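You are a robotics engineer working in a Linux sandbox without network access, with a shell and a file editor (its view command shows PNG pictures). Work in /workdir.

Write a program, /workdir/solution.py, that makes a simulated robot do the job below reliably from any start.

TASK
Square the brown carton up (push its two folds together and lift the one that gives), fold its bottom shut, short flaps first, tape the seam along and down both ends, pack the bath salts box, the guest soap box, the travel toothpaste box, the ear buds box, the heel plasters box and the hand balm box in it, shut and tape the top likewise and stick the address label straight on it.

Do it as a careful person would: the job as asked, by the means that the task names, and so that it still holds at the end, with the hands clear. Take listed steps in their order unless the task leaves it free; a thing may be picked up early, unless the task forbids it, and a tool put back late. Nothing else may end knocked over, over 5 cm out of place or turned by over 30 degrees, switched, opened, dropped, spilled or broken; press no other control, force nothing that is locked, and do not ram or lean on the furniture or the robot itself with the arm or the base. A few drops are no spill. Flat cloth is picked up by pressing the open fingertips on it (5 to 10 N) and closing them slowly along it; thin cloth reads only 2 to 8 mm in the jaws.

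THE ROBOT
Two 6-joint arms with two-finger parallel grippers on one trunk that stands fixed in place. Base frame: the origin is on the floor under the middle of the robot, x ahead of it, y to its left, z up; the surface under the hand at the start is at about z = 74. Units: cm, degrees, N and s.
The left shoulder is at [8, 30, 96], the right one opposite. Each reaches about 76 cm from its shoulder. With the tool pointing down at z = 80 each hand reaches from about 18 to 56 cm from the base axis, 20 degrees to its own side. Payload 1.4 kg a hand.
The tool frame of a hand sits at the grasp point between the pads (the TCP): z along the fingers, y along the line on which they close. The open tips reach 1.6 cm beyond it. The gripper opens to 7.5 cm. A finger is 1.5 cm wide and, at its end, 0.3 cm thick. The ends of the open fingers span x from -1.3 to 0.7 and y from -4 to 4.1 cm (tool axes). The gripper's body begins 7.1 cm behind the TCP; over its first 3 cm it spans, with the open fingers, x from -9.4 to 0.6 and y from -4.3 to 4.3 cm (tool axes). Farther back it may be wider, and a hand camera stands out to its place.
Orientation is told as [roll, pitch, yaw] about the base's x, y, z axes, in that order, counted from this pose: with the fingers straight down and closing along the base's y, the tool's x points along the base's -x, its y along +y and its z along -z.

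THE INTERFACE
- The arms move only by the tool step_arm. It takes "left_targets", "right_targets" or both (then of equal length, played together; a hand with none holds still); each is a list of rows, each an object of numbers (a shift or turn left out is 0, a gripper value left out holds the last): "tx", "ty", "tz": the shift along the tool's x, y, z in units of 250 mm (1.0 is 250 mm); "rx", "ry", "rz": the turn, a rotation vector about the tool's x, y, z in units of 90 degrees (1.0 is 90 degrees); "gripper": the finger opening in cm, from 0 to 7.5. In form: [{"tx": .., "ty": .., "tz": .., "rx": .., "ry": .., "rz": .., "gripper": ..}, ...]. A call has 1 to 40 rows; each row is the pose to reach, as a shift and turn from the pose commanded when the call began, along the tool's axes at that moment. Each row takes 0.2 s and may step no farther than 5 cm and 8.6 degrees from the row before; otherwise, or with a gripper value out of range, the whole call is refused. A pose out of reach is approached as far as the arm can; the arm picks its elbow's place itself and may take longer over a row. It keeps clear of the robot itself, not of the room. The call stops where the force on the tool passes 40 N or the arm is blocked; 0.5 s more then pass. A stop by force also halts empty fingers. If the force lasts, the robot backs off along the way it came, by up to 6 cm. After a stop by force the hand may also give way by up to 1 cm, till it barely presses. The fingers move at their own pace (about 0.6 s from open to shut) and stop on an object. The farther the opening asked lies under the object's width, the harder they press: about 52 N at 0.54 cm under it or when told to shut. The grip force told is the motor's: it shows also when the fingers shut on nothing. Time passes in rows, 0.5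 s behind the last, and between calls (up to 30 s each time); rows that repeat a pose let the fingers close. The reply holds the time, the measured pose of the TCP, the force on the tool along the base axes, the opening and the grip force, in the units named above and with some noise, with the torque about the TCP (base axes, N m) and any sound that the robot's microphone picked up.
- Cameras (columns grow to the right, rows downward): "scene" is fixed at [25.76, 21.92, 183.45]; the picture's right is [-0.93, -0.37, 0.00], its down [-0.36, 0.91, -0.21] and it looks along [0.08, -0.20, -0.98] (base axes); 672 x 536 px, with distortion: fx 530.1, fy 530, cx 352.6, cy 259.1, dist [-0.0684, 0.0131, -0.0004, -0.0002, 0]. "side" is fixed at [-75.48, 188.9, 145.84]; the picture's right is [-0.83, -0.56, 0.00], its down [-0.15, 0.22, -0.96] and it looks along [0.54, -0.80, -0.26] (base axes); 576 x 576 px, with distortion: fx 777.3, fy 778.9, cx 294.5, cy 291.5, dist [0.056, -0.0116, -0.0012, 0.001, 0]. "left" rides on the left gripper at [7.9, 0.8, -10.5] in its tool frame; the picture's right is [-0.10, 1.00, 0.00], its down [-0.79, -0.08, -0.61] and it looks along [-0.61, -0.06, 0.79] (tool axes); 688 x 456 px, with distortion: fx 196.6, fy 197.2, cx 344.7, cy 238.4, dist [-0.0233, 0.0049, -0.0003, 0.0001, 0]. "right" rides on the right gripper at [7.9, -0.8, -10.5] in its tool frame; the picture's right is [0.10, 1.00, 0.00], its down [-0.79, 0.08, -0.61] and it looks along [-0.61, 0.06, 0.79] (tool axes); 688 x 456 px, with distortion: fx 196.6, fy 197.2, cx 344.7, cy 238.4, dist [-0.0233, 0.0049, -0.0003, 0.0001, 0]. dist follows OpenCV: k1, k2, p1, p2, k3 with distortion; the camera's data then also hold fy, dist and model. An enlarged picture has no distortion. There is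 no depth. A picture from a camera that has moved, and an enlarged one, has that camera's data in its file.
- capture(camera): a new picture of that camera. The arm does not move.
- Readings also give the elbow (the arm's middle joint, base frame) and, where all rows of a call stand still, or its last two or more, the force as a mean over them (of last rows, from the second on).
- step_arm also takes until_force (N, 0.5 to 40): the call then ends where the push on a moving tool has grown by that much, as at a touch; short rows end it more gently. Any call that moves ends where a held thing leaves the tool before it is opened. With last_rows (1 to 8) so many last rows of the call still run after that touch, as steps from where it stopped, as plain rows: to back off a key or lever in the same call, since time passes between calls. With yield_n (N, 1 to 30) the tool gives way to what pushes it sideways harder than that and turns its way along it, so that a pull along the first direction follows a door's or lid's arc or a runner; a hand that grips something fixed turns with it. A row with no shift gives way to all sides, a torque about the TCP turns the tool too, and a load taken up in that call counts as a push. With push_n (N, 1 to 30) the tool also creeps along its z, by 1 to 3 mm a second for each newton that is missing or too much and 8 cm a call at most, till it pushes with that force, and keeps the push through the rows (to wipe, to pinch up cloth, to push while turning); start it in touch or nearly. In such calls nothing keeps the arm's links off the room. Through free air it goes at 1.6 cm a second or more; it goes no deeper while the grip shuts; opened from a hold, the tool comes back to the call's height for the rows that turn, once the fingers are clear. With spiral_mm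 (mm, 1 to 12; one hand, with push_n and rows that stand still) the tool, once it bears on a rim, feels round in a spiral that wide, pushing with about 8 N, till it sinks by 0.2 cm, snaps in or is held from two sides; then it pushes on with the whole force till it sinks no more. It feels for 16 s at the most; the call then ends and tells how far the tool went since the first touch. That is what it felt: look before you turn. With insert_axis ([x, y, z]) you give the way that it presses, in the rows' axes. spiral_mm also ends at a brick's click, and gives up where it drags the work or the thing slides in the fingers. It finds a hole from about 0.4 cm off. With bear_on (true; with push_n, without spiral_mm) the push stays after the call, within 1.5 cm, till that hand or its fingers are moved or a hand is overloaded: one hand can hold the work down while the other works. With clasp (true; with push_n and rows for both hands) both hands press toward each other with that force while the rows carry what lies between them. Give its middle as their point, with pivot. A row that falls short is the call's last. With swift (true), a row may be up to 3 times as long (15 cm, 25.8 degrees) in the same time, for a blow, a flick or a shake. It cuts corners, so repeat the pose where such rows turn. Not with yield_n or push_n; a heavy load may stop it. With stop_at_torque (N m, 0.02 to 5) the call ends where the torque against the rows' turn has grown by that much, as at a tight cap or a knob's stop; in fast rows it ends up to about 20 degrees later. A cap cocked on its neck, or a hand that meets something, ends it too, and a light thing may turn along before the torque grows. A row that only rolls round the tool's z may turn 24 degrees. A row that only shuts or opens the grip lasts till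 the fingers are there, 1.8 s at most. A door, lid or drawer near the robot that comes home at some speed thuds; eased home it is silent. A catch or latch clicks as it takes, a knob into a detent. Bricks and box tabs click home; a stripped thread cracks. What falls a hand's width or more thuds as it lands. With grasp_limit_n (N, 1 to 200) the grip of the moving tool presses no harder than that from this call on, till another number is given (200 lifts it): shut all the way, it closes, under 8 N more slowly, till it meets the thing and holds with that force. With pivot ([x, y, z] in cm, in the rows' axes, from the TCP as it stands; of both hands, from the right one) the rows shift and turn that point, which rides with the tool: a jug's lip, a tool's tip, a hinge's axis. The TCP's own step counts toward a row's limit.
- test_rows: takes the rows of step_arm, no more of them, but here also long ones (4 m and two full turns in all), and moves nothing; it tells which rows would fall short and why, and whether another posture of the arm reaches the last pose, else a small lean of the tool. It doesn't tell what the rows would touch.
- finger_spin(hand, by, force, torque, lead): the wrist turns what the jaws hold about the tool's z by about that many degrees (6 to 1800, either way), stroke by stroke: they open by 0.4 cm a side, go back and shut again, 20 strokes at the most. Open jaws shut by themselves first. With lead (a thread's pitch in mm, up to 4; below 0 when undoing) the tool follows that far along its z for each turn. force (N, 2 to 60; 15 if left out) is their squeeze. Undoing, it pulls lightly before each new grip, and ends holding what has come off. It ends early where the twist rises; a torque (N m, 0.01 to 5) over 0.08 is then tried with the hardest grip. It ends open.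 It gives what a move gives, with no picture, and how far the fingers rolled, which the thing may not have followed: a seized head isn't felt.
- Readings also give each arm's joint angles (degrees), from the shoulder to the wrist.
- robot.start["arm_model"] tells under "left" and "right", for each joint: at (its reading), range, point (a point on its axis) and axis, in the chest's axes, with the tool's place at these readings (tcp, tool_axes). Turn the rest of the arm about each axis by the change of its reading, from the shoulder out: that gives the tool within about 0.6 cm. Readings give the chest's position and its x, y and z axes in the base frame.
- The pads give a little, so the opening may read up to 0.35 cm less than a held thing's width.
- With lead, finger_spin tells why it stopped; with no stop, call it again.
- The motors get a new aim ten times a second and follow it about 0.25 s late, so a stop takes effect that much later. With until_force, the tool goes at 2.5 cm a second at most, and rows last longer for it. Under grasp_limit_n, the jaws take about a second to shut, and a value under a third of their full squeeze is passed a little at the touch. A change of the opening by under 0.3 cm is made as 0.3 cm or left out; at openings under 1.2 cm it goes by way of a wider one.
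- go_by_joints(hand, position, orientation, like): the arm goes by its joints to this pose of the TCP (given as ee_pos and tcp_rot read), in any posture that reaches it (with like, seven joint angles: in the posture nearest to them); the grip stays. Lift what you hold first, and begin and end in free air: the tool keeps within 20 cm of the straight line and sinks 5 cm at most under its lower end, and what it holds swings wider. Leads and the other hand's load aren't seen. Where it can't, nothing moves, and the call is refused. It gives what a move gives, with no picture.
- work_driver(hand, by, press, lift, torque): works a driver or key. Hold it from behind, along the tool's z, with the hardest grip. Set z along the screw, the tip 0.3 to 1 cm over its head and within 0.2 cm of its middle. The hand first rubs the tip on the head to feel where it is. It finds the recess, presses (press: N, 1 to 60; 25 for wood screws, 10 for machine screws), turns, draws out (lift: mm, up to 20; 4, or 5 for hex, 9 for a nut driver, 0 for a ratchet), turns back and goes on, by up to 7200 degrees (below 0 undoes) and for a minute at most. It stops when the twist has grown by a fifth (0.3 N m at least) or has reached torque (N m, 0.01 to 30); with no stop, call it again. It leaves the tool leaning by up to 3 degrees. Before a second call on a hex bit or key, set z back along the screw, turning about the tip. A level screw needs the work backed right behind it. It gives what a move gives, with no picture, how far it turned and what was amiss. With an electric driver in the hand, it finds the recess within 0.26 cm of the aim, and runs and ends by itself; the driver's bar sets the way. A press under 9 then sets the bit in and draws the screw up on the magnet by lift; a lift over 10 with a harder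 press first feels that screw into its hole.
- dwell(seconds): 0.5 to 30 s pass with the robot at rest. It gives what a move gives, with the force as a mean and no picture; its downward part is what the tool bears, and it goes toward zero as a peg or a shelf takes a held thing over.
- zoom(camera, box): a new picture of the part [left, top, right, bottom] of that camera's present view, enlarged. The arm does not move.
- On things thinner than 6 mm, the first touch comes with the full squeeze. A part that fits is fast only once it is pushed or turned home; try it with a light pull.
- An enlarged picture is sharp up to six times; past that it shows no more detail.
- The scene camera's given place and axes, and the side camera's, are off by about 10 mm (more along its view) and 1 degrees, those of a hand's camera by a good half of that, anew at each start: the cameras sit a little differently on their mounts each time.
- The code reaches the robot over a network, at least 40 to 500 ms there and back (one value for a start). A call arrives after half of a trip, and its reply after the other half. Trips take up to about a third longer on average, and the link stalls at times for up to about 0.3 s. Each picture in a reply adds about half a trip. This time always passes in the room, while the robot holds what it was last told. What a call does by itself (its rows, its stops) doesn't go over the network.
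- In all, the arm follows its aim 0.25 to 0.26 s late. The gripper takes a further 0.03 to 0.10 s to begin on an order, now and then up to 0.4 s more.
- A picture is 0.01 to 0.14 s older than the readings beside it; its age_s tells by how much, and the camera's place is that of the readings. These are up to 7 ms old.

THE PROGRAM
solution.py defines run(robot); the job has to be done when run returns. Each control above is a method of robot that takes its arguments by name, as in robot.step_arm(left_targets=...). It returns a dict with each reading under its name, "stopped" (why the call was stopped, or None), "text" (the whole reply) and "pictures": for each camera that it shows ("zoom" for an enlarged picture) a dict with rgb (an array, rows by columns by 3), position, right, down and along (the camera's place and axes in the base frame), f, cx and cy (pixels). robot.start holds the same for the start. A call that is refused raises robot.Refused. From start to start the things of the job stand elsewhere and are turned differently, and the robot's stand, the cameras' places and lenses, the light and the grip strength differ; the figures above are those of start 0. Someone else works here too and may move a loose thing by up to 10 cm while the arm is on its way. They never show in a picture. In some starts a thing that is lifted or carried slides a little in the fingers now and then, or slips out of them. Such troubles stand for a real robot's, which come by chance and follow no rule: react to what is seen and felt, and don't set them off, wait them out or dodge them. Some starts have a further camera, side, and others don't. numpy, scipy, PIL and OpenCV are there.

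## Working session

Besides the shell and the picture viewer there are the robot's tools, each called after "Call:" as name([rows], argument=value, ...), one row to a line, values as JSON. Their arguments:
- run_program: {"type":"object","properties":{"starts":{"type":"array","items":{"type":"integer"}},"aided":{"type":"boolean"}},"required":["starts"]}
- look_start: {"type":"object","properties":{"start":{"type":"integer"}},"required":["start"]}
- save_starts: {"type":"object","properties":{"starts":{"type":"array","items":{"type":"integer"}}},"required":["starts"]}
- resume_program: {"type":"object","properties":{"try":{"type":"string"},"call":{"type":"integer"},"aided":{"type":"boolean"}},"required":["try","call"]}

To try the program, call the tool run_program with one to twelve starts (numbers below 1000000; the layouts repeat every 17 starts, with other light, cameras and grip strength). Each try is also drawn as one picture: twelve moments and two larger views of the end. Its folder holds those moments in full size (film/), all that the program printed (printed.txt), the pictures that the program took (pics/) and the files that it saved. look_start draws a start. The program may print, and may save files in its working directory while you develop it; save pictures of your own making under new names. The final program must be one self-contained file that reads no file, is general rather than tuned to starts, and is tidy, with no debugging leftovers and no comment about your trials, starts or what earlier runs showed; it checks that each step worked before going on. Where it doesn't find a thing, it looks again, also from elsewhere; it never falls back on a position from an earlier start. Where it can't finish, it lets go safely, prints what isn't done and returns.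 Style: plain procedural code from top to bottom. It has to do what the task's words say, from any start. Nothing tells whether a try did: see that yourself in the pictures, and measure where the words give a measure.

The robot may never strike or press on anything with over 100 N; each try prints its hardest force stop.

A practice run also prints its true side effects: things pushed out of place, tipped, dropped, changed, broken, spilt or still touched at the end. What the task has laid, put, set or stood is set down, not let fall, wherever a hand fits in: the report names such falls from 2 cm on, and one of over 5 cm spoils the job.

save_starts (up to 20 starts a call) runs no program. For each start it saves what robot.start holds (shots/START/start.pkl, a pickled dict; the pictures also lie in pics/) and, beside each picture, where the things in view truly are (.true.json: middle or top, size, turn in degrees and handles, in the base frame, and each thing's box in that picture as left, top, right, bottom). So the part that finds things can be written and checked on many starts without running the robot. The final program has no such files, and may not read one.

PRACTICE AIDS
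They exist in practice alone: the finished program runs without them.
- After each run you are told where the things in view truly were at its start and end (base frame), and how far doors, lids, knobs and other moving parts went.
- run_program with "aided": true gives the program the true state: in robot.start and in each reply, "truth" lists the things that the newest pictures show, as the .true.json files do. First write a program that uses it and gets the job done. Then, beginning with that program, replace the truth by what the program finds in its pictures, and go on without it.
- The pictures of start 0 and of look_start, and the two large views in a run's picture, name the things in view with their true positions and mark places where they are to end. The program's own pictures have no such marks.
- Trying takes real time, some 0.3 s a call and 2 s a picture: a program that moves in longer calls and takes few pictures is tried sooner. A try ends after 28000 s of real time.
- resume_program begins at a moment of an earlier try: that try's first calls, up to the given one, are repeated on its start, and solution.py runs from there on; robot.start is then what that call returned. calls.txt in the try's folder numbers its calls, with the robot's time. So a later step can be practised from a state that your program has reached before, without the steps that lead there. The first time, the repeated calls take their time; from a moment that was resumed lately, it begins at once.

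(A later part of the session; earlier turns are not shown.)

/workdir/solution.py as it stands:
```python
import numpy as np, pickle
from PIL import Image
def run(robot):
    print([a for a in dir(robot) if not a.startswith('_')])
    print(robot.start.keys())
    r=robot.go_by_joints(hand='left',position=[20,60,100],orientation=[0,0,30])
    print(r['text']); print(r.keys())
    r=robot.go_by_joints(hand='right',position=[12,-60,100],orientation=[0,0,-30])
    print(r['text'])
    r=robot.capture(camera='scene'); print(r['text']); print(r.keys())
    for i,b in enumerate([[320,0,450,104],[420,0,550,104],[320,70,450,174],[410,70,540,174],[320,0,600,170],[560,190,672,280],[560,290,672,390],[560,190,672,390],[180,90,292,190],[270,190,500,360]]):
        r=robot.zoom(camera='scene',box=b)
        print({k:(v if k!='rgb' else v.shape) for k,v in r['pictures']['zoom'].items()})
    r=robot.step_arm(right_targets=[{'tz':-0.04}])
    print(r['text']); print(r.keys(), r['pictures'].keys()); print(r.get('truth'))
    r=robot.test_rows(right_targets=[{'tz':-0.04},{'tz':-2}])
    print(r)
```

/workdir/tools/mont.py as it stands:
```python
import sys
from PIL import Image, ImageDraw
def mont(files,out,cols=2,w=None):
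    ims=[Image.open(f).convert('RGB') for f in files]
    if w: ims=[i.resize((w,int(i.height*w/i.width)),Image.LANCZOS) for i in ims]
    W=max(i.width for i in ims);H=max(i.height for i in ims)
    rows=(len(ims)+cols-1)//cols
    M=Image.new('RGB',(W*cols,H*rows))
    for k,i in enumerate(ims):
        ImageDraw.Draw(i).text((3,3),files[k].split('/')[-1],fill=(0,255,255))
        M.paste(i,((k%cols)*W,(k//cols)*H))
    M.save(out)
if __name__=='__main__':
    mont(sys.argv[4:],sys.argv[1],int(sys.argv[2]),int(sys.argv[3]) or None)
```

View /workdir/tmp/a.png

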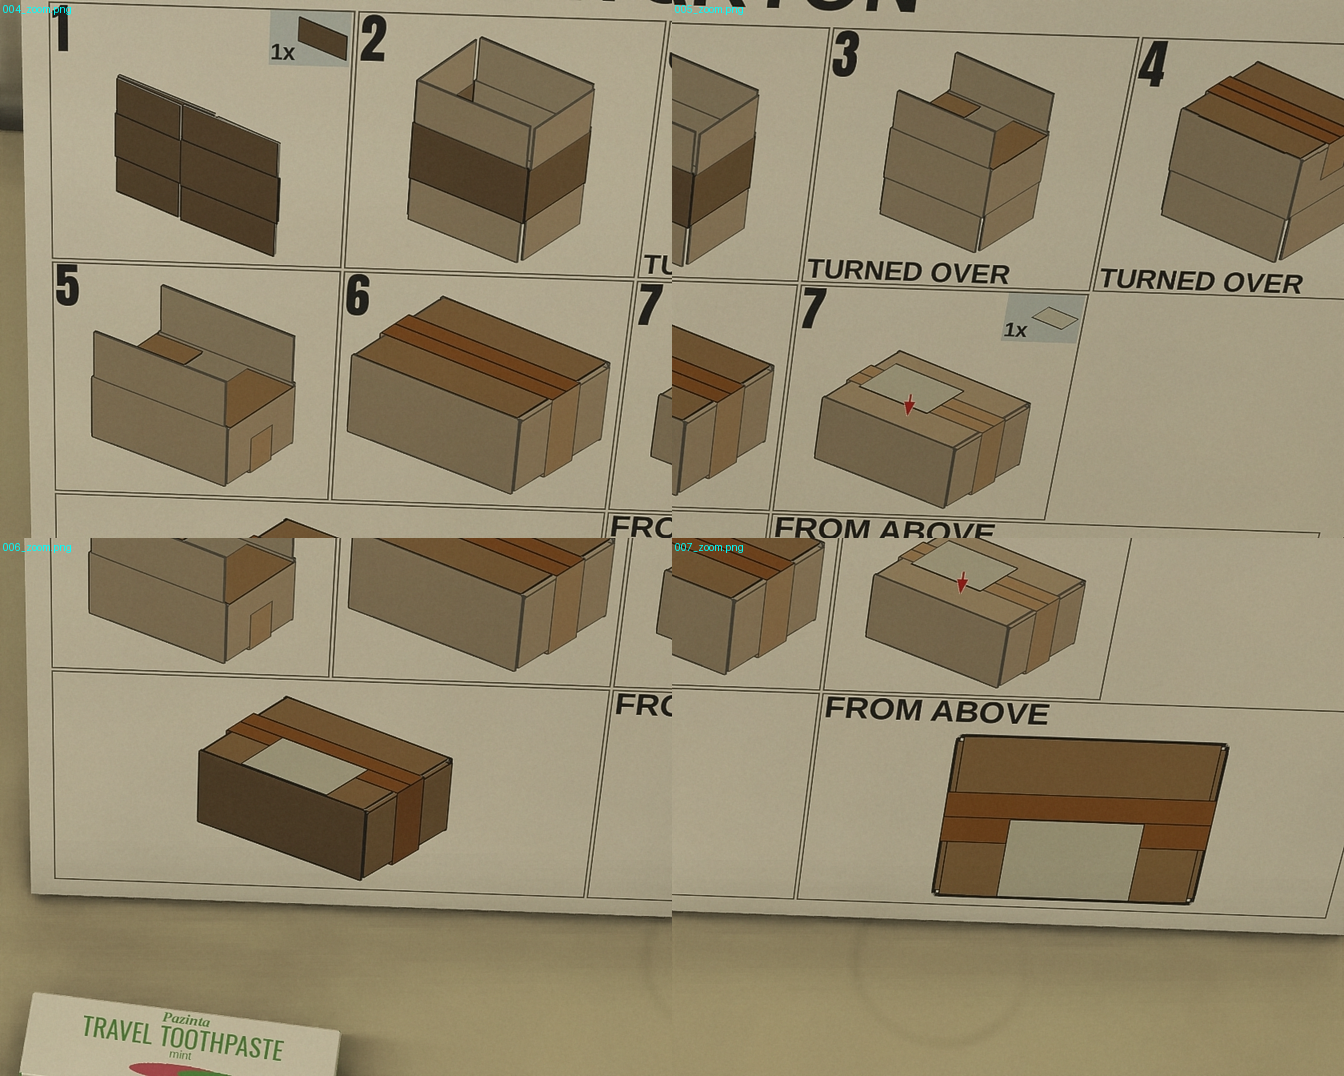

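View /workdir/tmp/b.png

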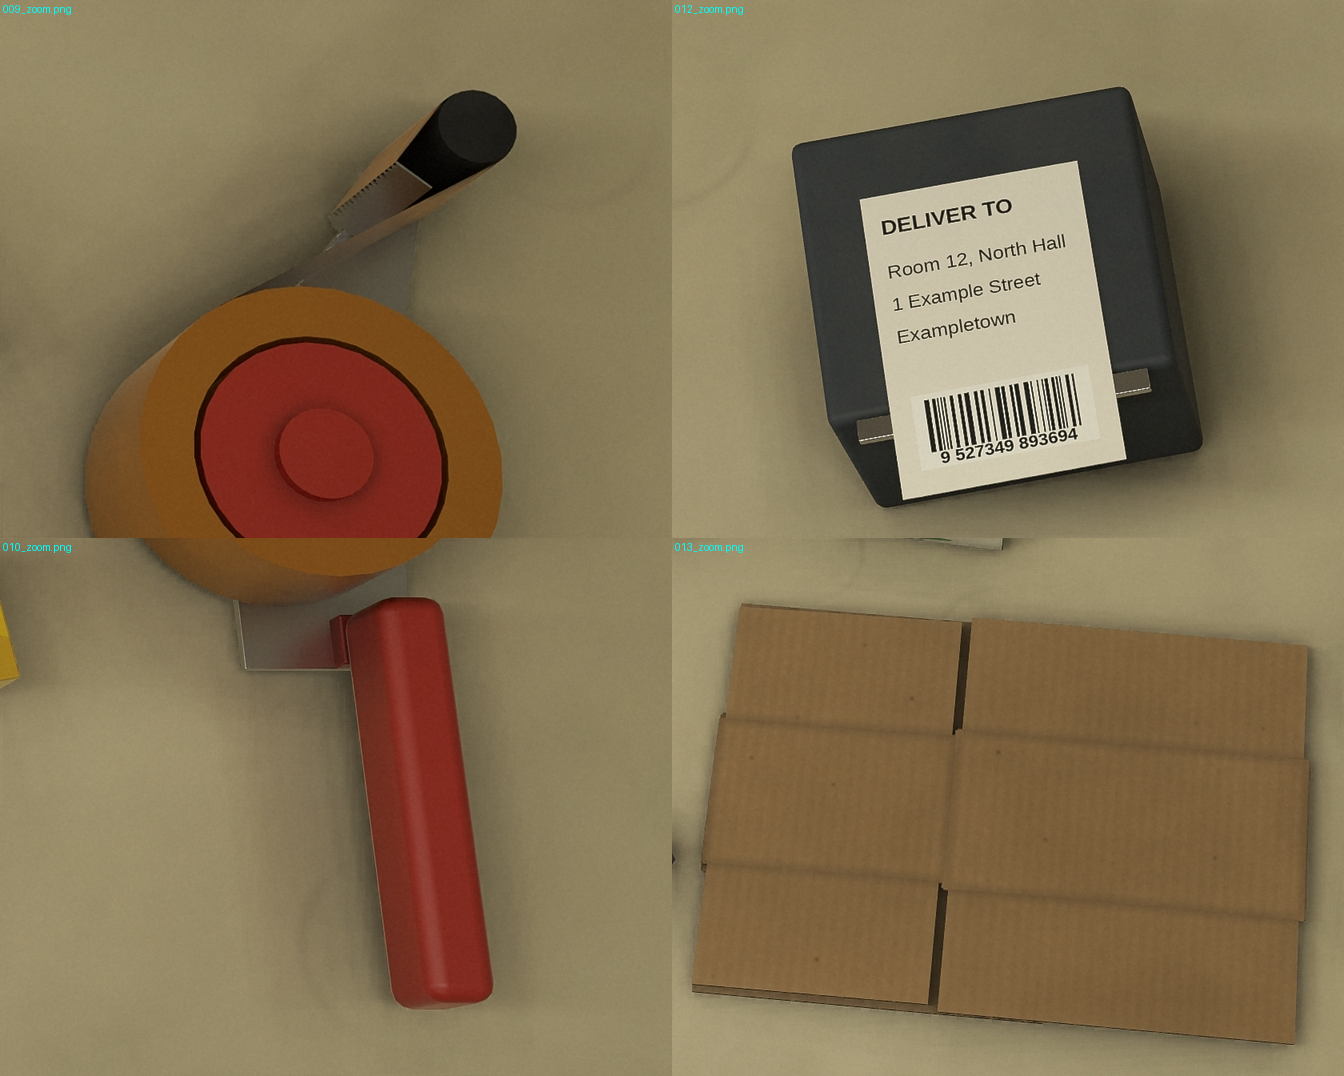

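```bash
cd /workdir; cat > tools/kin_check.py <<'EOF'
import pickle, numpy as np
from scipy.spatial.transform import Rotation as Rot
for s in (0,3,7):
  d=pickle.load(open(f'shots/{s}/start.pkl','rb'))
  for h in ('left','right'):
    m=d['arm_model'][h]
    pts=np.array(m['point']);ax=np.array(m['axis']);at=np.array(m['at'])
    tcp=np.array(m['tcp']);T=np.array(m['tool_axes'])
    # bring to reference posture
    ref=np.array([0,0,0,90,90,90,0.])
    P=pts.copy();A=ax.copy();t=tcp.copy();TT=T.copy()
    for j in range(7):
        if j==2: continue
        R=Rot.from_rotvec(A[j]/np.linalg.norm(A[j])*np.radians(ref[j]-at[j])).as_matrix()
        for k in range(j+1,7):
            P[k]=P[j]+R@(P[k]-P[j]);A[k]=R@A[k]
        t=P[j]+R@(t-P[j]);TT=(R@TT.T).T
    np.set_printoptions(precision=3,suppress=True,linewidth=200)
    print(s,h,P.round(2).tolist(),A.round(3).tolist(),t,TT.round(3).tolist())
EOF
python3 tools/kin_check.py
```

```text
0 left [[6.0, 30.0, -4.09], [8.0, 30.0, -0.0], [8.0, 30.0, -0.0], [8.0, 30.0, 26.4], [32.5, 30.0, 32.4], [36.45, 30.0, 25.0], [32.5, 30.0, 21.47]] [[0.0, 0.0, -1.0], [-0.0, 1.0, 0.0], [0.0, 0.0, 0.0], [-0.0, 1.0, 0.0], [-0.0, 1.0, 0.0], [1.0, 0.0, -0.0], [0.0, 0.0, 1.0]] [28.097 30.001  8.364] [[-1.0, -0.0, 0.0], [-0.0, 1.0, -0.0], [-0.0, -0.0, -1.0]]
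0 right [[6.0, -30.0, -4.09], [8.0, -30.0, 0.0], [8.0, -30.0, 0.0], [8.0, -30.0, 26.4], [32.5, -30.0, 32.4], [36.45, -30.0, 25.0], [32.5, -30.0, 21.47]] [[0.0, 0.0, 1.0], [0.0, 1.0, 0.0], [0.0, 0.0, 0.0], [0.0, 1.0, -0.0], [0.0, 1.0, -0.0], [-1.0, 0.0, -0.0], [0.0, 0.0, -1.0]] [ 28.101 -29.999   8.366] [[-1.0, 0.0, -0.0], [0.0, 1.0, 0.0], [0.0, 0.0, -1.0]]
3 left [[6.0, 30.0, -4.09], [7.99, 30.0, 0.0], [7.99, 30.0, 0.0], [8.0, 30.0, 26.4], [32.5, 29.99, 32.4], [36.45, 30.0, 25.0], [32.49, 30.0, 21.47]] [[0.0, 0.0, -1.0], [0.0, 1.0, 0.0], [0.0, 0.0, 0.0], [0.0, 1.0, -0.0], [0.0, 1.0, -0.0], [1.0, -0.0, -0.0], [0.0, 0.0, 1.0]] [28.1   30.001  8.368] [[-1.0, 0.0, 0.0], [0.0, 1.0, -0.0], [-0.0, -0.0, -1.0]]
3 right [[6.0, -30.0, -4.09], [8.0, -30.0, 0.0], [8.0, -30.0, 0.0], [7.99, -30.0, 26.4], [32.5, -30.0, 32.41], [36.45, -30.0, 25.0], [32.5, -30.0, 21.48]] [[0.0, 0.0, 1.0], [0.0, 1.0, 0.0], [0.0, 0.0, 0.0], [0.0, 1.0, 0.0], [0.0, 1.0, 0.0], [-1.0, 0.0, -0.0], [0.0, -0.0, -1.0]] [ 28.095 -29.999   8.377] [[-1.0, 0.0, -0.0], [0.0, 1.0, -0.0], [0.0, -0.0, -1.0]]
7 left [[6.0, 30.0, -4.09], [8.0, 30.0, -0.0], [8.0, 30.0, -0.0], [8.0, 30.0, 26.4], [32.5, 29.99, 32.4], [36.45, 30.0, 24.99], [32.51, 30.0, 21.47]] [[0.0, 0.0, -1.0], [-0.0, 1.0, 0.0], [0.0, 0.0, 0.0], [-0.0, 1.0, 0.0], [-0.0, 1.0, -0.0], [1.0, 0.0, -0.0], [0.0, 0.0, 1.0]] [28.095 30.001  8.365] [[-1.0, 0.0, 0.0], [0.0, 1.0, -0.0], [-0.0, -0.0, -1.0]]
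7 right [[6.0, -30.0, -4.09], [8.01, -30.0, 0.0], [8.01, -30.0, 0.0], [8.01, -30.0, 26.39], [32.5, -30.0, 32.4], [36.45, -30.0, 25.0], [32.5, -30.0, 21.47]] [[0.0, 0.0, 1.0], [-0.0, 1.0, 0.0], [0.0, 0.0, 0.0], [-0.0, 1.0, -0.0], [-0.0, 1.0, -0.0], [-1.0, -0.0, -0.0], [0.0, 0.0, -1.0]] [ 28.103 -30.003   8.364] [[-1.0, -0.0, 0.0], [-0.0, 1.0, 0.0], [0.0, 0.0, -1.0]]
```

```bash
cd /workdir; mkdir -p src; cat > src/kin.py <<'EOF'
import math
import time

import cv2
import numpy as np
from scipy import ndimage
from scipy.optimize import least_squares
from scipy.spatial.transform import Rotation

HANDS = ("left", "right")
SIDE = {"left": 1.0, "right": -1.0}
TABLE = 74.0
X, Y, Z = np.eye(3)
TOOL_DOWN = np.diag([-1.0, 1.0, -1.0])
JOINT_LOW = np.array([-140.0, -88.0, 2.0, -88.0, -88.0, -118.0])
JOINT_HIGH = np.array([140.0, 118.0, 175.0, 88.0, 88.0, 118.0])


def vec(*a):
    return np.array(a, float)


def unit(v):
    return np.asarray(v, float) / np.linalg.norm(v)


def turn(axis, degrees):
    return cv2.Rodrigues(unit(axis) * math.radians(degrees))[0]


def rotvec(R):
    return Rotation.from_matrix(R).as_rotvec()


def from_rotvec(v):
    return cv2.Rodrigues(np.asarray(v, float))[0]


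def angle_between(A, B):
    return math.degrees(np.linalg.norm(rotvec(A.T @ B)))


def wrap(degrees, period=360.0):
    return (degrees + period / 2) % period - period / 2


def rpy(roll, pitch, yaw):
    return turn(Z, yaw) @ turn(Y, pitch) @ turn(X, roll) @ TOOL_DOWN


def to_rpy(R):
    return Rotation.from_matrix(R @ TOOL_DOWN).as_euler("xyz", degrees=True)


def tool(along, closing):
    """Tool axes with the fingers along one direction and closing along the other."""
    z = unit(along)
    y = unit(np.asarray(closing, float) - z * np.dot(z, closing))
    return np.column_stack([np.cross(y, z), y, z])


def aim(heading, lean, roll=0.0):
    """Tool axes leaning from straight down toward a heading, rolled about the fingers."""
    return turn(Z, heading) @ turn(Y, -lean) @ TOOL_DOWN @ turn(Z, roll)


def arm_base(hand):
    return vec(6.0, 30.0 * SIDE[hand], 96.0)


def joints_of(reply, hand):
    q = reply[hand + "_joint angles"]
    s = -SIDE[hand]
    return vec(s * q[0], q[1], q[3], q[4], s * (q[5] - 90.0), s * q[6])


def joint_readings(q, hand):
    s = -SIDE[hand]
    return [float(a) for a in (s * q[0], q[1], 0.0, q[2], q[3], 90.0 + s * q[4], s * q[5])]


def arm_chain(hand, q):
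    """Places of shoulder, elbow, wrist, wrist centre and TCP, and the tool's axes."""
    A = turn(Z, q[0])
    shoulder = arm_base(hand) + A @ vec(2.0, 0, 0)
    elbow = shoulder + A @ turn(Y, q[1]) @ vec(0, 0, 26.4)
    wrist = elbow + A @ turn(Y, q[1] + q[2] - 90) @ vec(24.5, 0, 6.0)
    B = A @ turn(Y, q[1] + q[2] + q[3] - 180)
    centre = wrist + B @ vec(0, 0, -7.4)
    R = B @ turn(X, -q[4]) @ turn(Z, -q[5]) @ TOOL_DOWN
    return [shoulder, elbow, wrist, centre, centre + R @ vec(4.4, 0, 16.635)], R


def forward(hand, q):
    points, R = arm_chain(hand, q)
    return points[-1], R


def inverse(hand, p, R):
    """Joint angles for a pose of the TCP, or None where it is too far."""
    c = p - R @ vec(4.4, 0, 16.635) - arm_base(hand)
    a = math.atan2(c[1], c[0])
    M = turn(Z, -math.degrees(a)) @ R @ TOOL_DOWN
    pitch = math.atan2(M[0, 2], M[2, 2])
    swing = math.asin(max(-1.0, min(1.0, M[1, 2])))
    roll = math.atan2(-M[1, 0], M[1, 1])
    r = math.hypot(c[0], c[1]) - 2.0 + 7.4 * math.sin(pitch)
    h = c[2] + 7.4 * math.cos(pitch)
    upper, fore = 26.4, math.hypot(24.5, 6.0)
    cos_bend = (r * r + h * h - upper ** 2 - fore ** 2) / (2 * upper * fore)
    if abs(cos_bend) > 1:
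        return None
    bend = math.acos(cos_bend)
    b = math.atan2(r, h) - math.atan2(fore * math.sin(bend), upper + fore * cos_bend)
    e = bend + math.atan2(6.0, 24.5)
    return np.degrees([a, b, e, pitch + math.pi - b - e, swing, roll])


def slack(hand, p, R):
    """Degrees left before the nearest joint's end; below zero where the pose is out of reach."""
    q = inverse(hand, p, R)
    if q is None:
        return -90.0
    return float(min((q - JOINT_LOW).min(), (JOINT_HIGH - q).min(), q[2] - 22.0))
EOF
cat > tools/kin_check2.py <<'EOF'
import pickle,sys
exec(open('src/kin.py').read())
np.set_printoptions(precision=2,suppress=True,linewidth=200)
for s in range(4):
  d=pickle.load(open(f'shots/{s}/start.pkl','rb'))
  for h in HANDS:
    q=joints_of(d,h);p,R=forward(h,q)
    print(q,p-d[h+'_ee_pos'],to_rpy(R)-d[h+'_tcp_rot'],inverse(h,p,R)-q)
for i in range(5):
    q=np.random.uniform([-60,0,30,-80,-80,-110],[60,90,120,80,80,110]);p,R=forward('left',q);print(inverse('left',p,R)-q)
# reach map: slack>3 radial range vs lean and z
for z in (75,80,85,90,95,100,105,110):
    row=[]
    for lean in (-30,-15,0,15,30,45,60,75,90):
        ok=[r for r in range(5,85) if slack('right',vec(6+r,-30,z),aim(0,lean))>2]
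        row.append(f'{lean}:{min(ok)}-{max(ok)}' if ok else f'{lean}:--')
    print(z,'  '.join(row))
EOF
python3 tools/kin_check2.py
```

```text
[ 0.5 15.9 92.1 72.  -0.1  1.2] [-0.03 -0.03  0.03] [-0.  0.  0.] [ 0. -0.  0. -0.  0.  0.]
[47.1 22.9 82.5 74.3 -0.4 46.9] [ 0.02 -0.   -0.03] [-0.01 -0.01 -0.1 ] [ 0. -0.  0.  0.  0.  0.]
[-6.3  1.2 92.1 86.5 -0.2 -6.2] [-0.03  0.02 -0.02] [-0.02  0.08  0.1 ] [-0. -0.  0.  0. -0. -0.]
[43.8 16.7 79.5 83.5  0.3 43.7] [ 0.01  0.02 -0.02] [-0.01 -0.02 -0.  ] [ 0.  0. -0.  0.  0.  0.]
[-30.7  14.9  93.2  71.6   0.5 -30.3] [ 0.04 -0.04  0.01] [ 0.02 -0.11 -0.  ] [ 0. -0.  0.  0.  0. -0.]
[19.3 18.  89.3 72.5 -0.5 19.2] [ 0.02 -0.01 -0.01] [ 0.04 -0.02 -0.1 ] [-0. -0.  0. -0.  0.  0.]
[43.5 23.6 81.4 74.3 -0.9 43.2] [-0.03 -0.   -0.01] [-0.06  0.11  0.01] [-0.  0.  0.  0. -0. -0.]
[32.2 17.6 89.7 72.5 -0.7 31.6] [0.   0.01 0.02] [ 0.1 -0.   0. ] [ 0.  0.  0. -0.  0. -0.]
[ 0.  0. -0.  0.  0.  0.]
[-0.  0.  0.  0. -0.  0.]
[ 0. -0. -0.  0.  0.  0.]
[ 0.  0.  0. -0. -0.  0.]
[ -0.  -0.   0. 360.   0.   0.]
75 -30:5-35  -15:5-42  0:7-48  15:13-55  30:20-61  45:26-67  60:34-71  75:48-74  90:60-74
80 -30:5-33  -15:5-41  0:5-48  15:9-54  30:17-61  45:25-67  60:30-72  75:43-75  90:58-76
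85 -30:5-30  -15:5-39  0:5-47  15:5-53  30:7-60  45:19-66  60:29-71  75:35-75  90:54-77
90 -30:5-25  -15:5-35  0:5-44  15:5-52  30:5-58  45:12-65  60:19-71  75:33-75  90:48-77
95 -30:9-11  -15:5-28  0:5-41  15:5-49  30:5-56  45:9-63  60:16-69  75:22-74  90:35-77
100 -30:--  -15:--  0:11-33  15:8-46  30:6-53  45:9-61  60:13-68  75:20-73  90:31-76
105 -30:--  -15:--  0:--  15:14-40  30:9-50  45:9-58  60:13-65  75:16-71  90:23-75
110 -30:--  -15:--  0:--  15:--  30:14-45  45:9-54  60:13-62  75:15-69  90:19-74
```

```bash
cd /workdir; cat > src/motion.py <<'EOF'


# ---------------------------------------------------------------- moving the arms

class State:
    """What the program knows: the robot, its last readings and what has been measured."""


S = State()


class Trouble(Exception):
    """A step did not work and cannot be made good."""


def begin(robot):
    S.robot = robot
    S.now = robot.start
    S.aim = {hand: read_pose(hand) for hand in HANDS}
    S.opening = {hand: robot.start[hand + "_finger_gap"] for hand in HANDS}


def read_pose(hand):
    return np.array(S.now[hand + "_ee_pos"], float), rpy(*S.now[hand + "_tcp_rot"])


def read_joints(hand):
    return joints_of(S.now, hand)


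def gap(hand):
    return S.now[hand + "_finger_gap"]


def force(hand):
    return np.array(S.now[hand + "_ft_force"], float)


def between(a, b, t):
    """The pose a fraction t of the way from pose a to pose b."""
    return a[0] + t * (b[0] - a[0]), a[1] @ from_rotvec(t * rotvec(a[1].T @ b[1]))


def as_row(origin, pose):
    shift = origin[1].T @ (pose[0] - origin[0]) / 25.0
    spin = rotvec(origin[1].T @ pose[1]) / (math.pi / 2)
    return dict(zip(("tx", "ty", "tz", "rx", "ry", "rz"), map(float, (*shift, *spin))))


def play(paths, step=2.0, swing=7.0, grip=None, hold=0, **options):
    """Lead the hands through lists of poses, as the motors read them; true if nothing stopped them."""
    rows = {hand: [] for hand in paths}
    last = {hand: S.aim[hand] for hand in paths}
    for k in range(max(len(path) for path in paths.values())):
        goal = {hand: path[min(k, len(path) - 1)] for hand, path in paths.items()}
        count = max(max(np.linalg.norm(goal[h][0] - last[h][0]) / step,
                        angle_between(goal[h][1], last[h][1]) / swing) for h in paths)
        count = max(1, math.ceil(count - 1e-6))
        for hand in paths:
            rows[hand] += [between(last[hand], goal[hand], (i + 1) / count) for i in range(count)]
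        last = goal
    for hand in paths:
        rows[hand] += [last[hand]] * hold
    S.opening.update(grip or {})
    total = len(next(iter(rows.values())))
    first = 0
    while first < total:
        end = min(total, first + 40)
        for hand in paths:
            for k in range(first + 1, end):
                if angle_between(S.aim[hand][1], rows[hand][k][1]) > 150:
                    end = k
                    break
        call = {}
        for hand in paths:
            call[hand + "_targets"] = [as_row(S.aim[hand], pose) for pose in rows[hand][first:end]]
            if grip and hand in grip:
                call[hand + "_targets"][0]["gripper"] = float(grip[hand])
        S.now = S.robot.step_arm(**call, **options)
        for hand in paths:
            S.aim[hand] = read_pose(hand) if S.now["stopped"] else rows[hand][end - 1]
        if S.now["stopped"]:
            return False
        first = end
    return True


def swing_to(hand, p, R):
    """Go by the joints, through free air."""
    q = inverse(hand, p, R)
    extra = {} if q is None else {"like": joint_readings(q, hand)}
    S.now = S.robot.go_by_joints(hand=hand, position=[float(a) for a in p],
                                 orientation=[float(a) for a in to_rpy(R)], **extra)
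    S.aim[hand] = read_pose(hand) if S.now["stopped"] else (np.array(p, float), R)
    return not S.now["stopped"]


def fingers(hand, opening, rows=4, **options):
    return play({hand: [S.aim[hand]]}, grip={hand: opening}, hold=rows - 1, **options)


def rest(seconds=0.5):
    S.now = S.robot.dwell(seconds=seconds)
EOF
cat > src/dev.py <<'EOF'


# ---------------------------------------------------------------- DEV harness
import pickle, os, traceback
from PIL import Image
np.set_printoptions(precision=2, suppress=True, linewidth=200)


class Counter:
    def __init__(self, robot, n=0):
        self._r = robot; self.n = n; self.start = robot.start; self.Refused = robot.Refused
        self.truth = {}
        self._t(robot.start)

    def _t(self, r):
        for t in r.get("truth") or []:
            self.truth[t["name"]] = t

    def __getattr__(self, name):
        f = getattr(self._r, name)
        def call(**k):
            try:
                r = f(**k)
            finally:
                self.n += 1
            self._t(r)
            if r.get("stopped"):
                print(f"  [call {self.n} {name} stopped: {r['stopped']}]")
            return r
        return call


def checkpoint(name):
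    d = {k: v for k, v in S.__dict__.items() if k != "robot"}
    d["now"] = {k: v for k, v in S.now.items() if k != "pictures"}
    pickle.dump((S.robot.n, d), open(f"ck_{name}.pkl", "wb"))
    print(f"== checkpoint {name} at call {S.robot.n} t={S.now['clock']}")


def dev_begin(robot, resume=None):
    if resume:
        n, d = pickle.loads(resume)
        S.__dict__.update(d)
        S.robot = Counter(robot, n)
    else:
        begin(Counter(robot))


def show(tag="", hands=HANDS):
    for h in hands:
        p, R = read_pose(h)
        print(f"{S.robot.n} {tag} {h[0]} p={p} dp={p - S.aim[h][0]} dR={np.degrees(rotvec(R @ S.aim[h][1].T)).round(1)} F={force(h)} gap={gap(h)} g={S.now[h + '_grip_force']}")


def project_dev(pic, P):
    A = np.array([pic["right"], pic["down"], pic["along"]])
    c = (np.atleast_2d(P) - pic["position"]) @ A.T
    x = c[:, :2] / c[:, 2:]
    if "dist" in pic:
        r2 = (x ** 2).sum(1, keepdims=True)
        x = x * (1 + pic["dist"][0] * r2 + pic["dist"][1] * r2 ** 2)
    return x * pic["f"] + [pic["cx"], pic["cy"]]


def snap(name, centre=None, size=40, cams=("scene", "side")):
    """Save enlarged pictures round a point."""
    ims = []
    for cam in cams:
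        if cam in ("left", "right"):
            ims.append(S.robot.capture(camera=cam)["pictures"][cam]["rgb"]); continue
        if cam not in S.cams:
            continue
        c = S.cams[cam]
        u = project_dev(c, centre)[0]
        w = size / np.linalg.norm(np.array(centre) - c["position"]) * c["f"] / 2
        H, W = c["shape"]
        u = np.clip(u, [w, w * 0.8], [W - w, H - w * 0.8])
        box = [int(max(0, u[0] - w)), int(max(0, u[1] - w * 0.8)), int(min(W, u[0] + w)), int(min(H, u[1] + w * 0.8))]
        ims.append(S.robot.zoom(camera=cam, box=box)["pictures"]["zoom"]["rgb"])
    ims = [cv2.resize(i, (int(i.shape[1] * 480 / i.shape[0]), 480), interpolation=cv2.INTER_AREA) for i in ims]
    Image.fromarray(np.hstack(ims)).save(f"s_{name}.png")


def dev_cams(robot):
    S.cams = {k: dict({a: b for a, b in p.items() if a != "rgb"}, shape=p["rgb"].shape[:2]) for k, p in robot.start["pictures"].items() if k in ("scene", "side")}


def carton_truth(tag="", refresh=True):
    T = S.robot.truth
    out = []
    c = T.get("brown carton")
    if c:
        out.append(f"C {c['centre']} yaw {c['yaw']} tilt {c['tilt']}")
    for k, t in sorted(T.items()):
        if "now" in t:
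            out.append("".join(w[0] for w in k.split()[2:]) + f"={t['now']:.0f}")
    print("   T", tag, " ".join(out))
EOF
cat > build.py <<'EOF'
#!/usr/bin/env python3
"""build.py exp.py [checkpoint.pkl] -> solution.py (dev build)"""
import sys, os, pickle, base64
parts = [p.strip() for p in open('src/ORDER').read().split()]
src = ''.join(open(f'src/{p}.py').read() for p in parts) + open('src/dev.py').read()
resume = 'None'
if len(sys.argv) > 2:
    raw = open(sys.argv[2], 'rb').read()
    n = pickle.loads(raw)[0]
    print('resume', os.path.dirname(sys.argv[2]), 'call', n)
    resume = f'__import__("base64").b64decode({base64.b64encode(raw)!r})'
src += '\n\n' + open(sys.argv[1]).read()
src += f'''

def run(robot):
    resume = {resume}
    dev_begin(robot, resume)
    if not resume:
        dev_cams(robot)
    try:
        main()
    except Exception:
        traceback.print_exc(file=__import__("sys").stdout)
    checkpoint("end")
'''
open('solution.py', 'w').write(src)
compile(src, 'solution.py', 'exec')
EOF
echo "kin motion" > src/ORDER; mkdir -p exp; cat > exp/e1.py <<'EOF'
def main():
    print(os.getcwd(), os.path.exists('/workdir/src/kin.py'))
    swing_to('left',vec(35,20,105),aim(-20,80))
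    swing_to('right',vec(40,-20,100),aim(10,80,90))
    show()
    snap('a',vec(28,20,105),35); snap('b',vec(33,-20,100),35)
    swing_to('left',vec(35,20,105),aim(-20,80,-90))
    fingers('left',0); show()
    snap('c',vec(28,20,105),35)
    # look at gun with right camera
    swing_to('right',vec(45,-45,92),aim(-15,35))
    snap('d',cams=('right',))
    swing_to('right',vec(55,-35,84),aim(-50,60))
    snap('e',cams=('right',))
    swing_to('right',vec(50,-62,84),aim(0,60))
    snap('f',cams=('right',))
    snap('g',vec(54,-47,77),35)
    snap('h',vec(70,25,79),25)
    # touch the table
    play({'right':[(vec(50,-62,90),aim(0,60))]})
    swing_to('right',vec(36,-22,85),aim(15,10)); fingers('right',0); show()
    play({'right':[(vec(36,-22,70),aim(15,10))]},step=0.5,until_force=5); print(S.now['text']); show()
    rest(); show()
    play({'right':[(S.aim['right'][0]+3*Z,aim(15,10))]}); show()
EOF
python3 build.py exp/e1.py
```

```text
(no output)
```

Call:
run_program(starts=[5])

```text
start 5: the program ran to its end; ended at 25 s after 26 calls; force stops 0; side effects: none; picture: runs/003_start5/film.png
truly, at the start (base frame, cm): brown carton middle [50.3, 3.5, 74.2], turned -90.0 degrees; bath salts box middle [52.3, 31.6, 76.0], turned -140.0 degrees; brown carton inside top [45.8, 3.5, 81.8], turned -90.0 degrees; guest soap box middle [43.6, 20.6, 75.5], turned 149.0 degrees; travel toothpaste box middle [70.2, 3.2, 75.4], turned -93.0 degrees; ear buds box middle [60.4, -30.4, 75.9], turned 28.0 degrees; heel plasters box middle [54.5, 46.1, 75.2], turned -149.0 degrees; hand balm box middle [46.7, -31.2, 76.0], turned -75.0 degrees; address label middle [69.8, 25.5, 81.5], turned -74.0 degrees; brown carton back bottom flap middle [41.3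, -11.5, 75.1], turned to 0.0 degrees (shut 90.0, open 0.0); brown carton right bottom flap middle [41.7, -15.0, 74.4], turned to -0.0 degrees (shut 90.0, open 0.0); brown carton back wall middle [50.2, -11.5, 75.1], turned to 178.0 degrees (shut 90.0, open 0.0); brown carton front bottom flap middle [41.4, 3.5, 74.2], turned to 0.0 degrees (shut 90.0, open 0.0); brown carton left bottom flap middle [41.8, 7.0, 74.8], turned to 0.0 degrees (shut 90.0, open 0.0); brown carton left wall middle [50.3, 7.0, 74.8], turned to 2.0 degrees (shut 90.0, open 0.0); brown carton back top flap middle [59.1, -11.5, 75.1], turned to 0.0 degrees (shut 90.0, open 0.0)
truly, at the end (base frame, cm): brown carton middle [50.2, 3.5, 74.2], turned -90.0 degrees; bath salts box middle [52.3, 31.6, 76.0], turned -140.0 degrees; brown carton inside top [45.8, 3.5, 81.8], turned -90.0 degrees; guest soap box middle [43.6, 20.6, 75.5], turned 149.0 degrees; travel toothpaste box middle [70.2, 3.2, 75.4], turned -93.0 degrees; ear buds box middle [60.4, -30.4, 75.9], turned 28.0 degrees; heel plasters box middle [54.5, 46.1, 75.2], turned -149.0 degrees; hand balm box middle [46.7, -31.2, 76.0], turned -75.0 degrees; address label middle [69.8, 25.5, 81.5], turned -74.0 degrees; brown carton right bottom flap middle [41.7, -15.0, 74.4], turned to -0.0 degrees (shut 90.0, open 0.0); brown carton back bottom flap middle [41.4, -11.5, 75.1], turned to 0.1 degrees (shut 90.0, open 0.0); brown carton back wall middle [50.2, -11.5, 75.1], turned to 178.0 degrees (shut 90.0, open 0.0); brown carton back top flap middle [59.1, -11.5, 75.1], turned to 0.0 degrees (shut 90.0, open 0.0); brown carton front bottom flap middle [41.4, 3.5, 74.2], turned to -0.0 degrees (shut 90.0, open 0.0); red tape gun middle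 [50.9, -45.2, 76.9], turned 5.0 degrees; brown carton left bottom flap middle [41.7, 7.0, 74.8], turned to 0.0 degrees (shut 90.0, open 0.0)
truly, parts that move: brown carton back bottom flap turns from 90 (shut) to 0 (open) degrees: 0 at the start, 0 to 0.1 on the way, 0.1 at the end; brown carton right bottom flap turns from 90 (shut) to 0 (open) degrees: -0 at the start, -0 to -0 on the way, -0 at the end; brown carton back wall turns from 90 (shut) to 0 (open) degrees: 178 at the start, 178 to 178 on the way, 178 at the end; brown carton front bottom flap turns from 90 (shut) to 0 (open) degrees: 0 at the start, 0 to 0 on the way, -0 at the end; brown carton left bottom flap turns from 90 (shut) to 0 (open) degrees: 0 at the start, 0 to 0 on the way, 0 at the end; brown carton left wall turns from 90 (shut) to 0 (open) degrees: 2 at the start, 2 to 2 on the way, 2 at the end; brown carton back top flap turns from 90 (shut) to 0 (open) degrees: 0 at the start, 0 to 0 on the way, 0 at the end; brown carton right wall turns from 90 (shut) to 0 (open) degrees: 2 at the start, 2 to 2 on the way, 2 at the end
/workdir/runs/003_start5 True
2  l p=[ 35.09  19.9  105.28] dp=[ 0.09 -0.1   0.28] dR=[-0.3  0.4  0. ] F=[ 1.1 -2.4  2.1] gap=7.5 g=0.1
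2  r p=[ 40.21 -19.86 100.01] dp=[0.21 0.14 0.01] dR=[-0.4  0.  -0. ] F=[ 3.8 -0.3 -0.4] gap=7.5 g=0.1
8  l p=[ 35.03  19.96 104.98] dp=[ 0.03 -0.04 -0.02] dR=[ 0.3 -0.   0.1] F=[0.6 0.6 0.5] gap=0.0 g=39.2
8  r p=[ 40.18 -19.91 100.06] dp=[0.18 0.09 0.06] dR=[-0.4  0.   0.1] F=[ 3.6  2.5 -1.1] gap=7.5 g=0.0
23  l p=[ 35.02  20.   105.  ] dp=[0.02 0.   0.  ] dR=[0.2 0.  0.1] F=[0.6 0.  0.4] gap=0.0 g=39.1
23  r p=[ 36.13 -22.03  84.83] dp=[ 0.13 -0.03 -0.17] dR=[0.2 0.1 0.1] F=[ 3.5  0.6 -0.2] gap=0.0 g=38.7
  [call 24 step_arm stopped: stopped in row 22 (right hand): the force on the tool changed by as much as was asked; the commanded pose now lies on the row's line, as far along as the tool got]
clock: 22.9
left_ee_pos: [35.01, 19.98, 104.99]
left_tcp_rot: [-79.8, -0.2, 70.1]
left_ft_force: [-0.2, -0.1, 1.2]
left_ft_torque: [0.02, 0.04, -0.02]
left_finger_gap: 0.0
left_grip_force: 39.0
left_joint angles: [1.2, -45.5, 0.0, 161.1, -15.0, 71.7, 86.4]
left_elbow: [-10.82, 30.39, 114.5]
right_ee_pos: [36.26, -21.96, 75.47]
right_tcp_rot: [0.2, -10.4, 15.0]
right_ft_force: [1.1, 0.4, -0.1]
right_ft_torque: [-0.03, 0.06, -0.01]
right_finger_gap: 0.0
right_grip_force: 39.1
right_joint angles: [14.8, 29.1, 0.0, 124.0, 16.4, 89.8, -0.2]
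right_elbow: [20.4, -26.21, 119.09]
right joints allow a turn about the tool's z of: [120.0, -120.0]
chest position: [0.01, -0.0, 96.02]
chest axes: [[1.0, 0.0, 0.0], [0.0, 1.0, 0.0], [0.0, 0.0, 1.0]]
stopped in row 22 (right hand): the force on the tool changed by as much as was asked; the commanded pose now lies on the row's line, as far along as the tool got
24  l p=[ 35.01  19.98 104.99] dp=[ 0.01 -0.02 -0.01] dR=[0.3 0.1 0.1] F=[-0.2 -0.1  1.2] gap=0.0 g=39.0
24  r p=[ 36.26 -21.96  75.47] dp=[0. 0. 0.] dR=[0. 0. 0.] F=[ 1.1  0.4 -0.1] gap=0.0 g=39.1
25  l p=[ 35.01  19.98 104.99] dp=[ 0.01 -0.02 -0.01] dR=[0.3 0.1 0.1] F=[0.8 0.1 0.3] gap=0.0 g=39.5
25  r p=[ 36.24 -21.95  75.47] dp=[-0.02  0.01  0.  ] dR=[0. 0. 0.] F=[-0.2  0.   0.1] gap=0.0 g=38.6
26  l p=[ 35.01  19.99 104.99] dp=[ 0.01 -0.01 -0.01] dR=[0.3 0.1 0.1] F=[ 1.1 -0.5  0.5] gap=0.0 g=39.7
26  r p=[ 35.56 -22.11  77.9 ] dp=[-0.7  -0.15 -0.57] dR=[-0.2  0.9  0.2] F=[ 1.  -0.1 -3.3] gap=0.0 g=38.6
== checkpoint end at call 26 t=24.9
```

```bash
cd /workdir; P=runs/003_start5; python3 tools/mont.py tmp/a.png 1 0 $P/s_a.png $P/s_b.png $P/s_c.png;  python3 tools/mont.py tmp/b.png 2 0 $P/s_d.png $P/s_e.png $P/s_f.png; python3 tools/mont.py tmp/c.png 1 0 $P/s_g.png $P/s_h.png
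```

```text
(no output)
```

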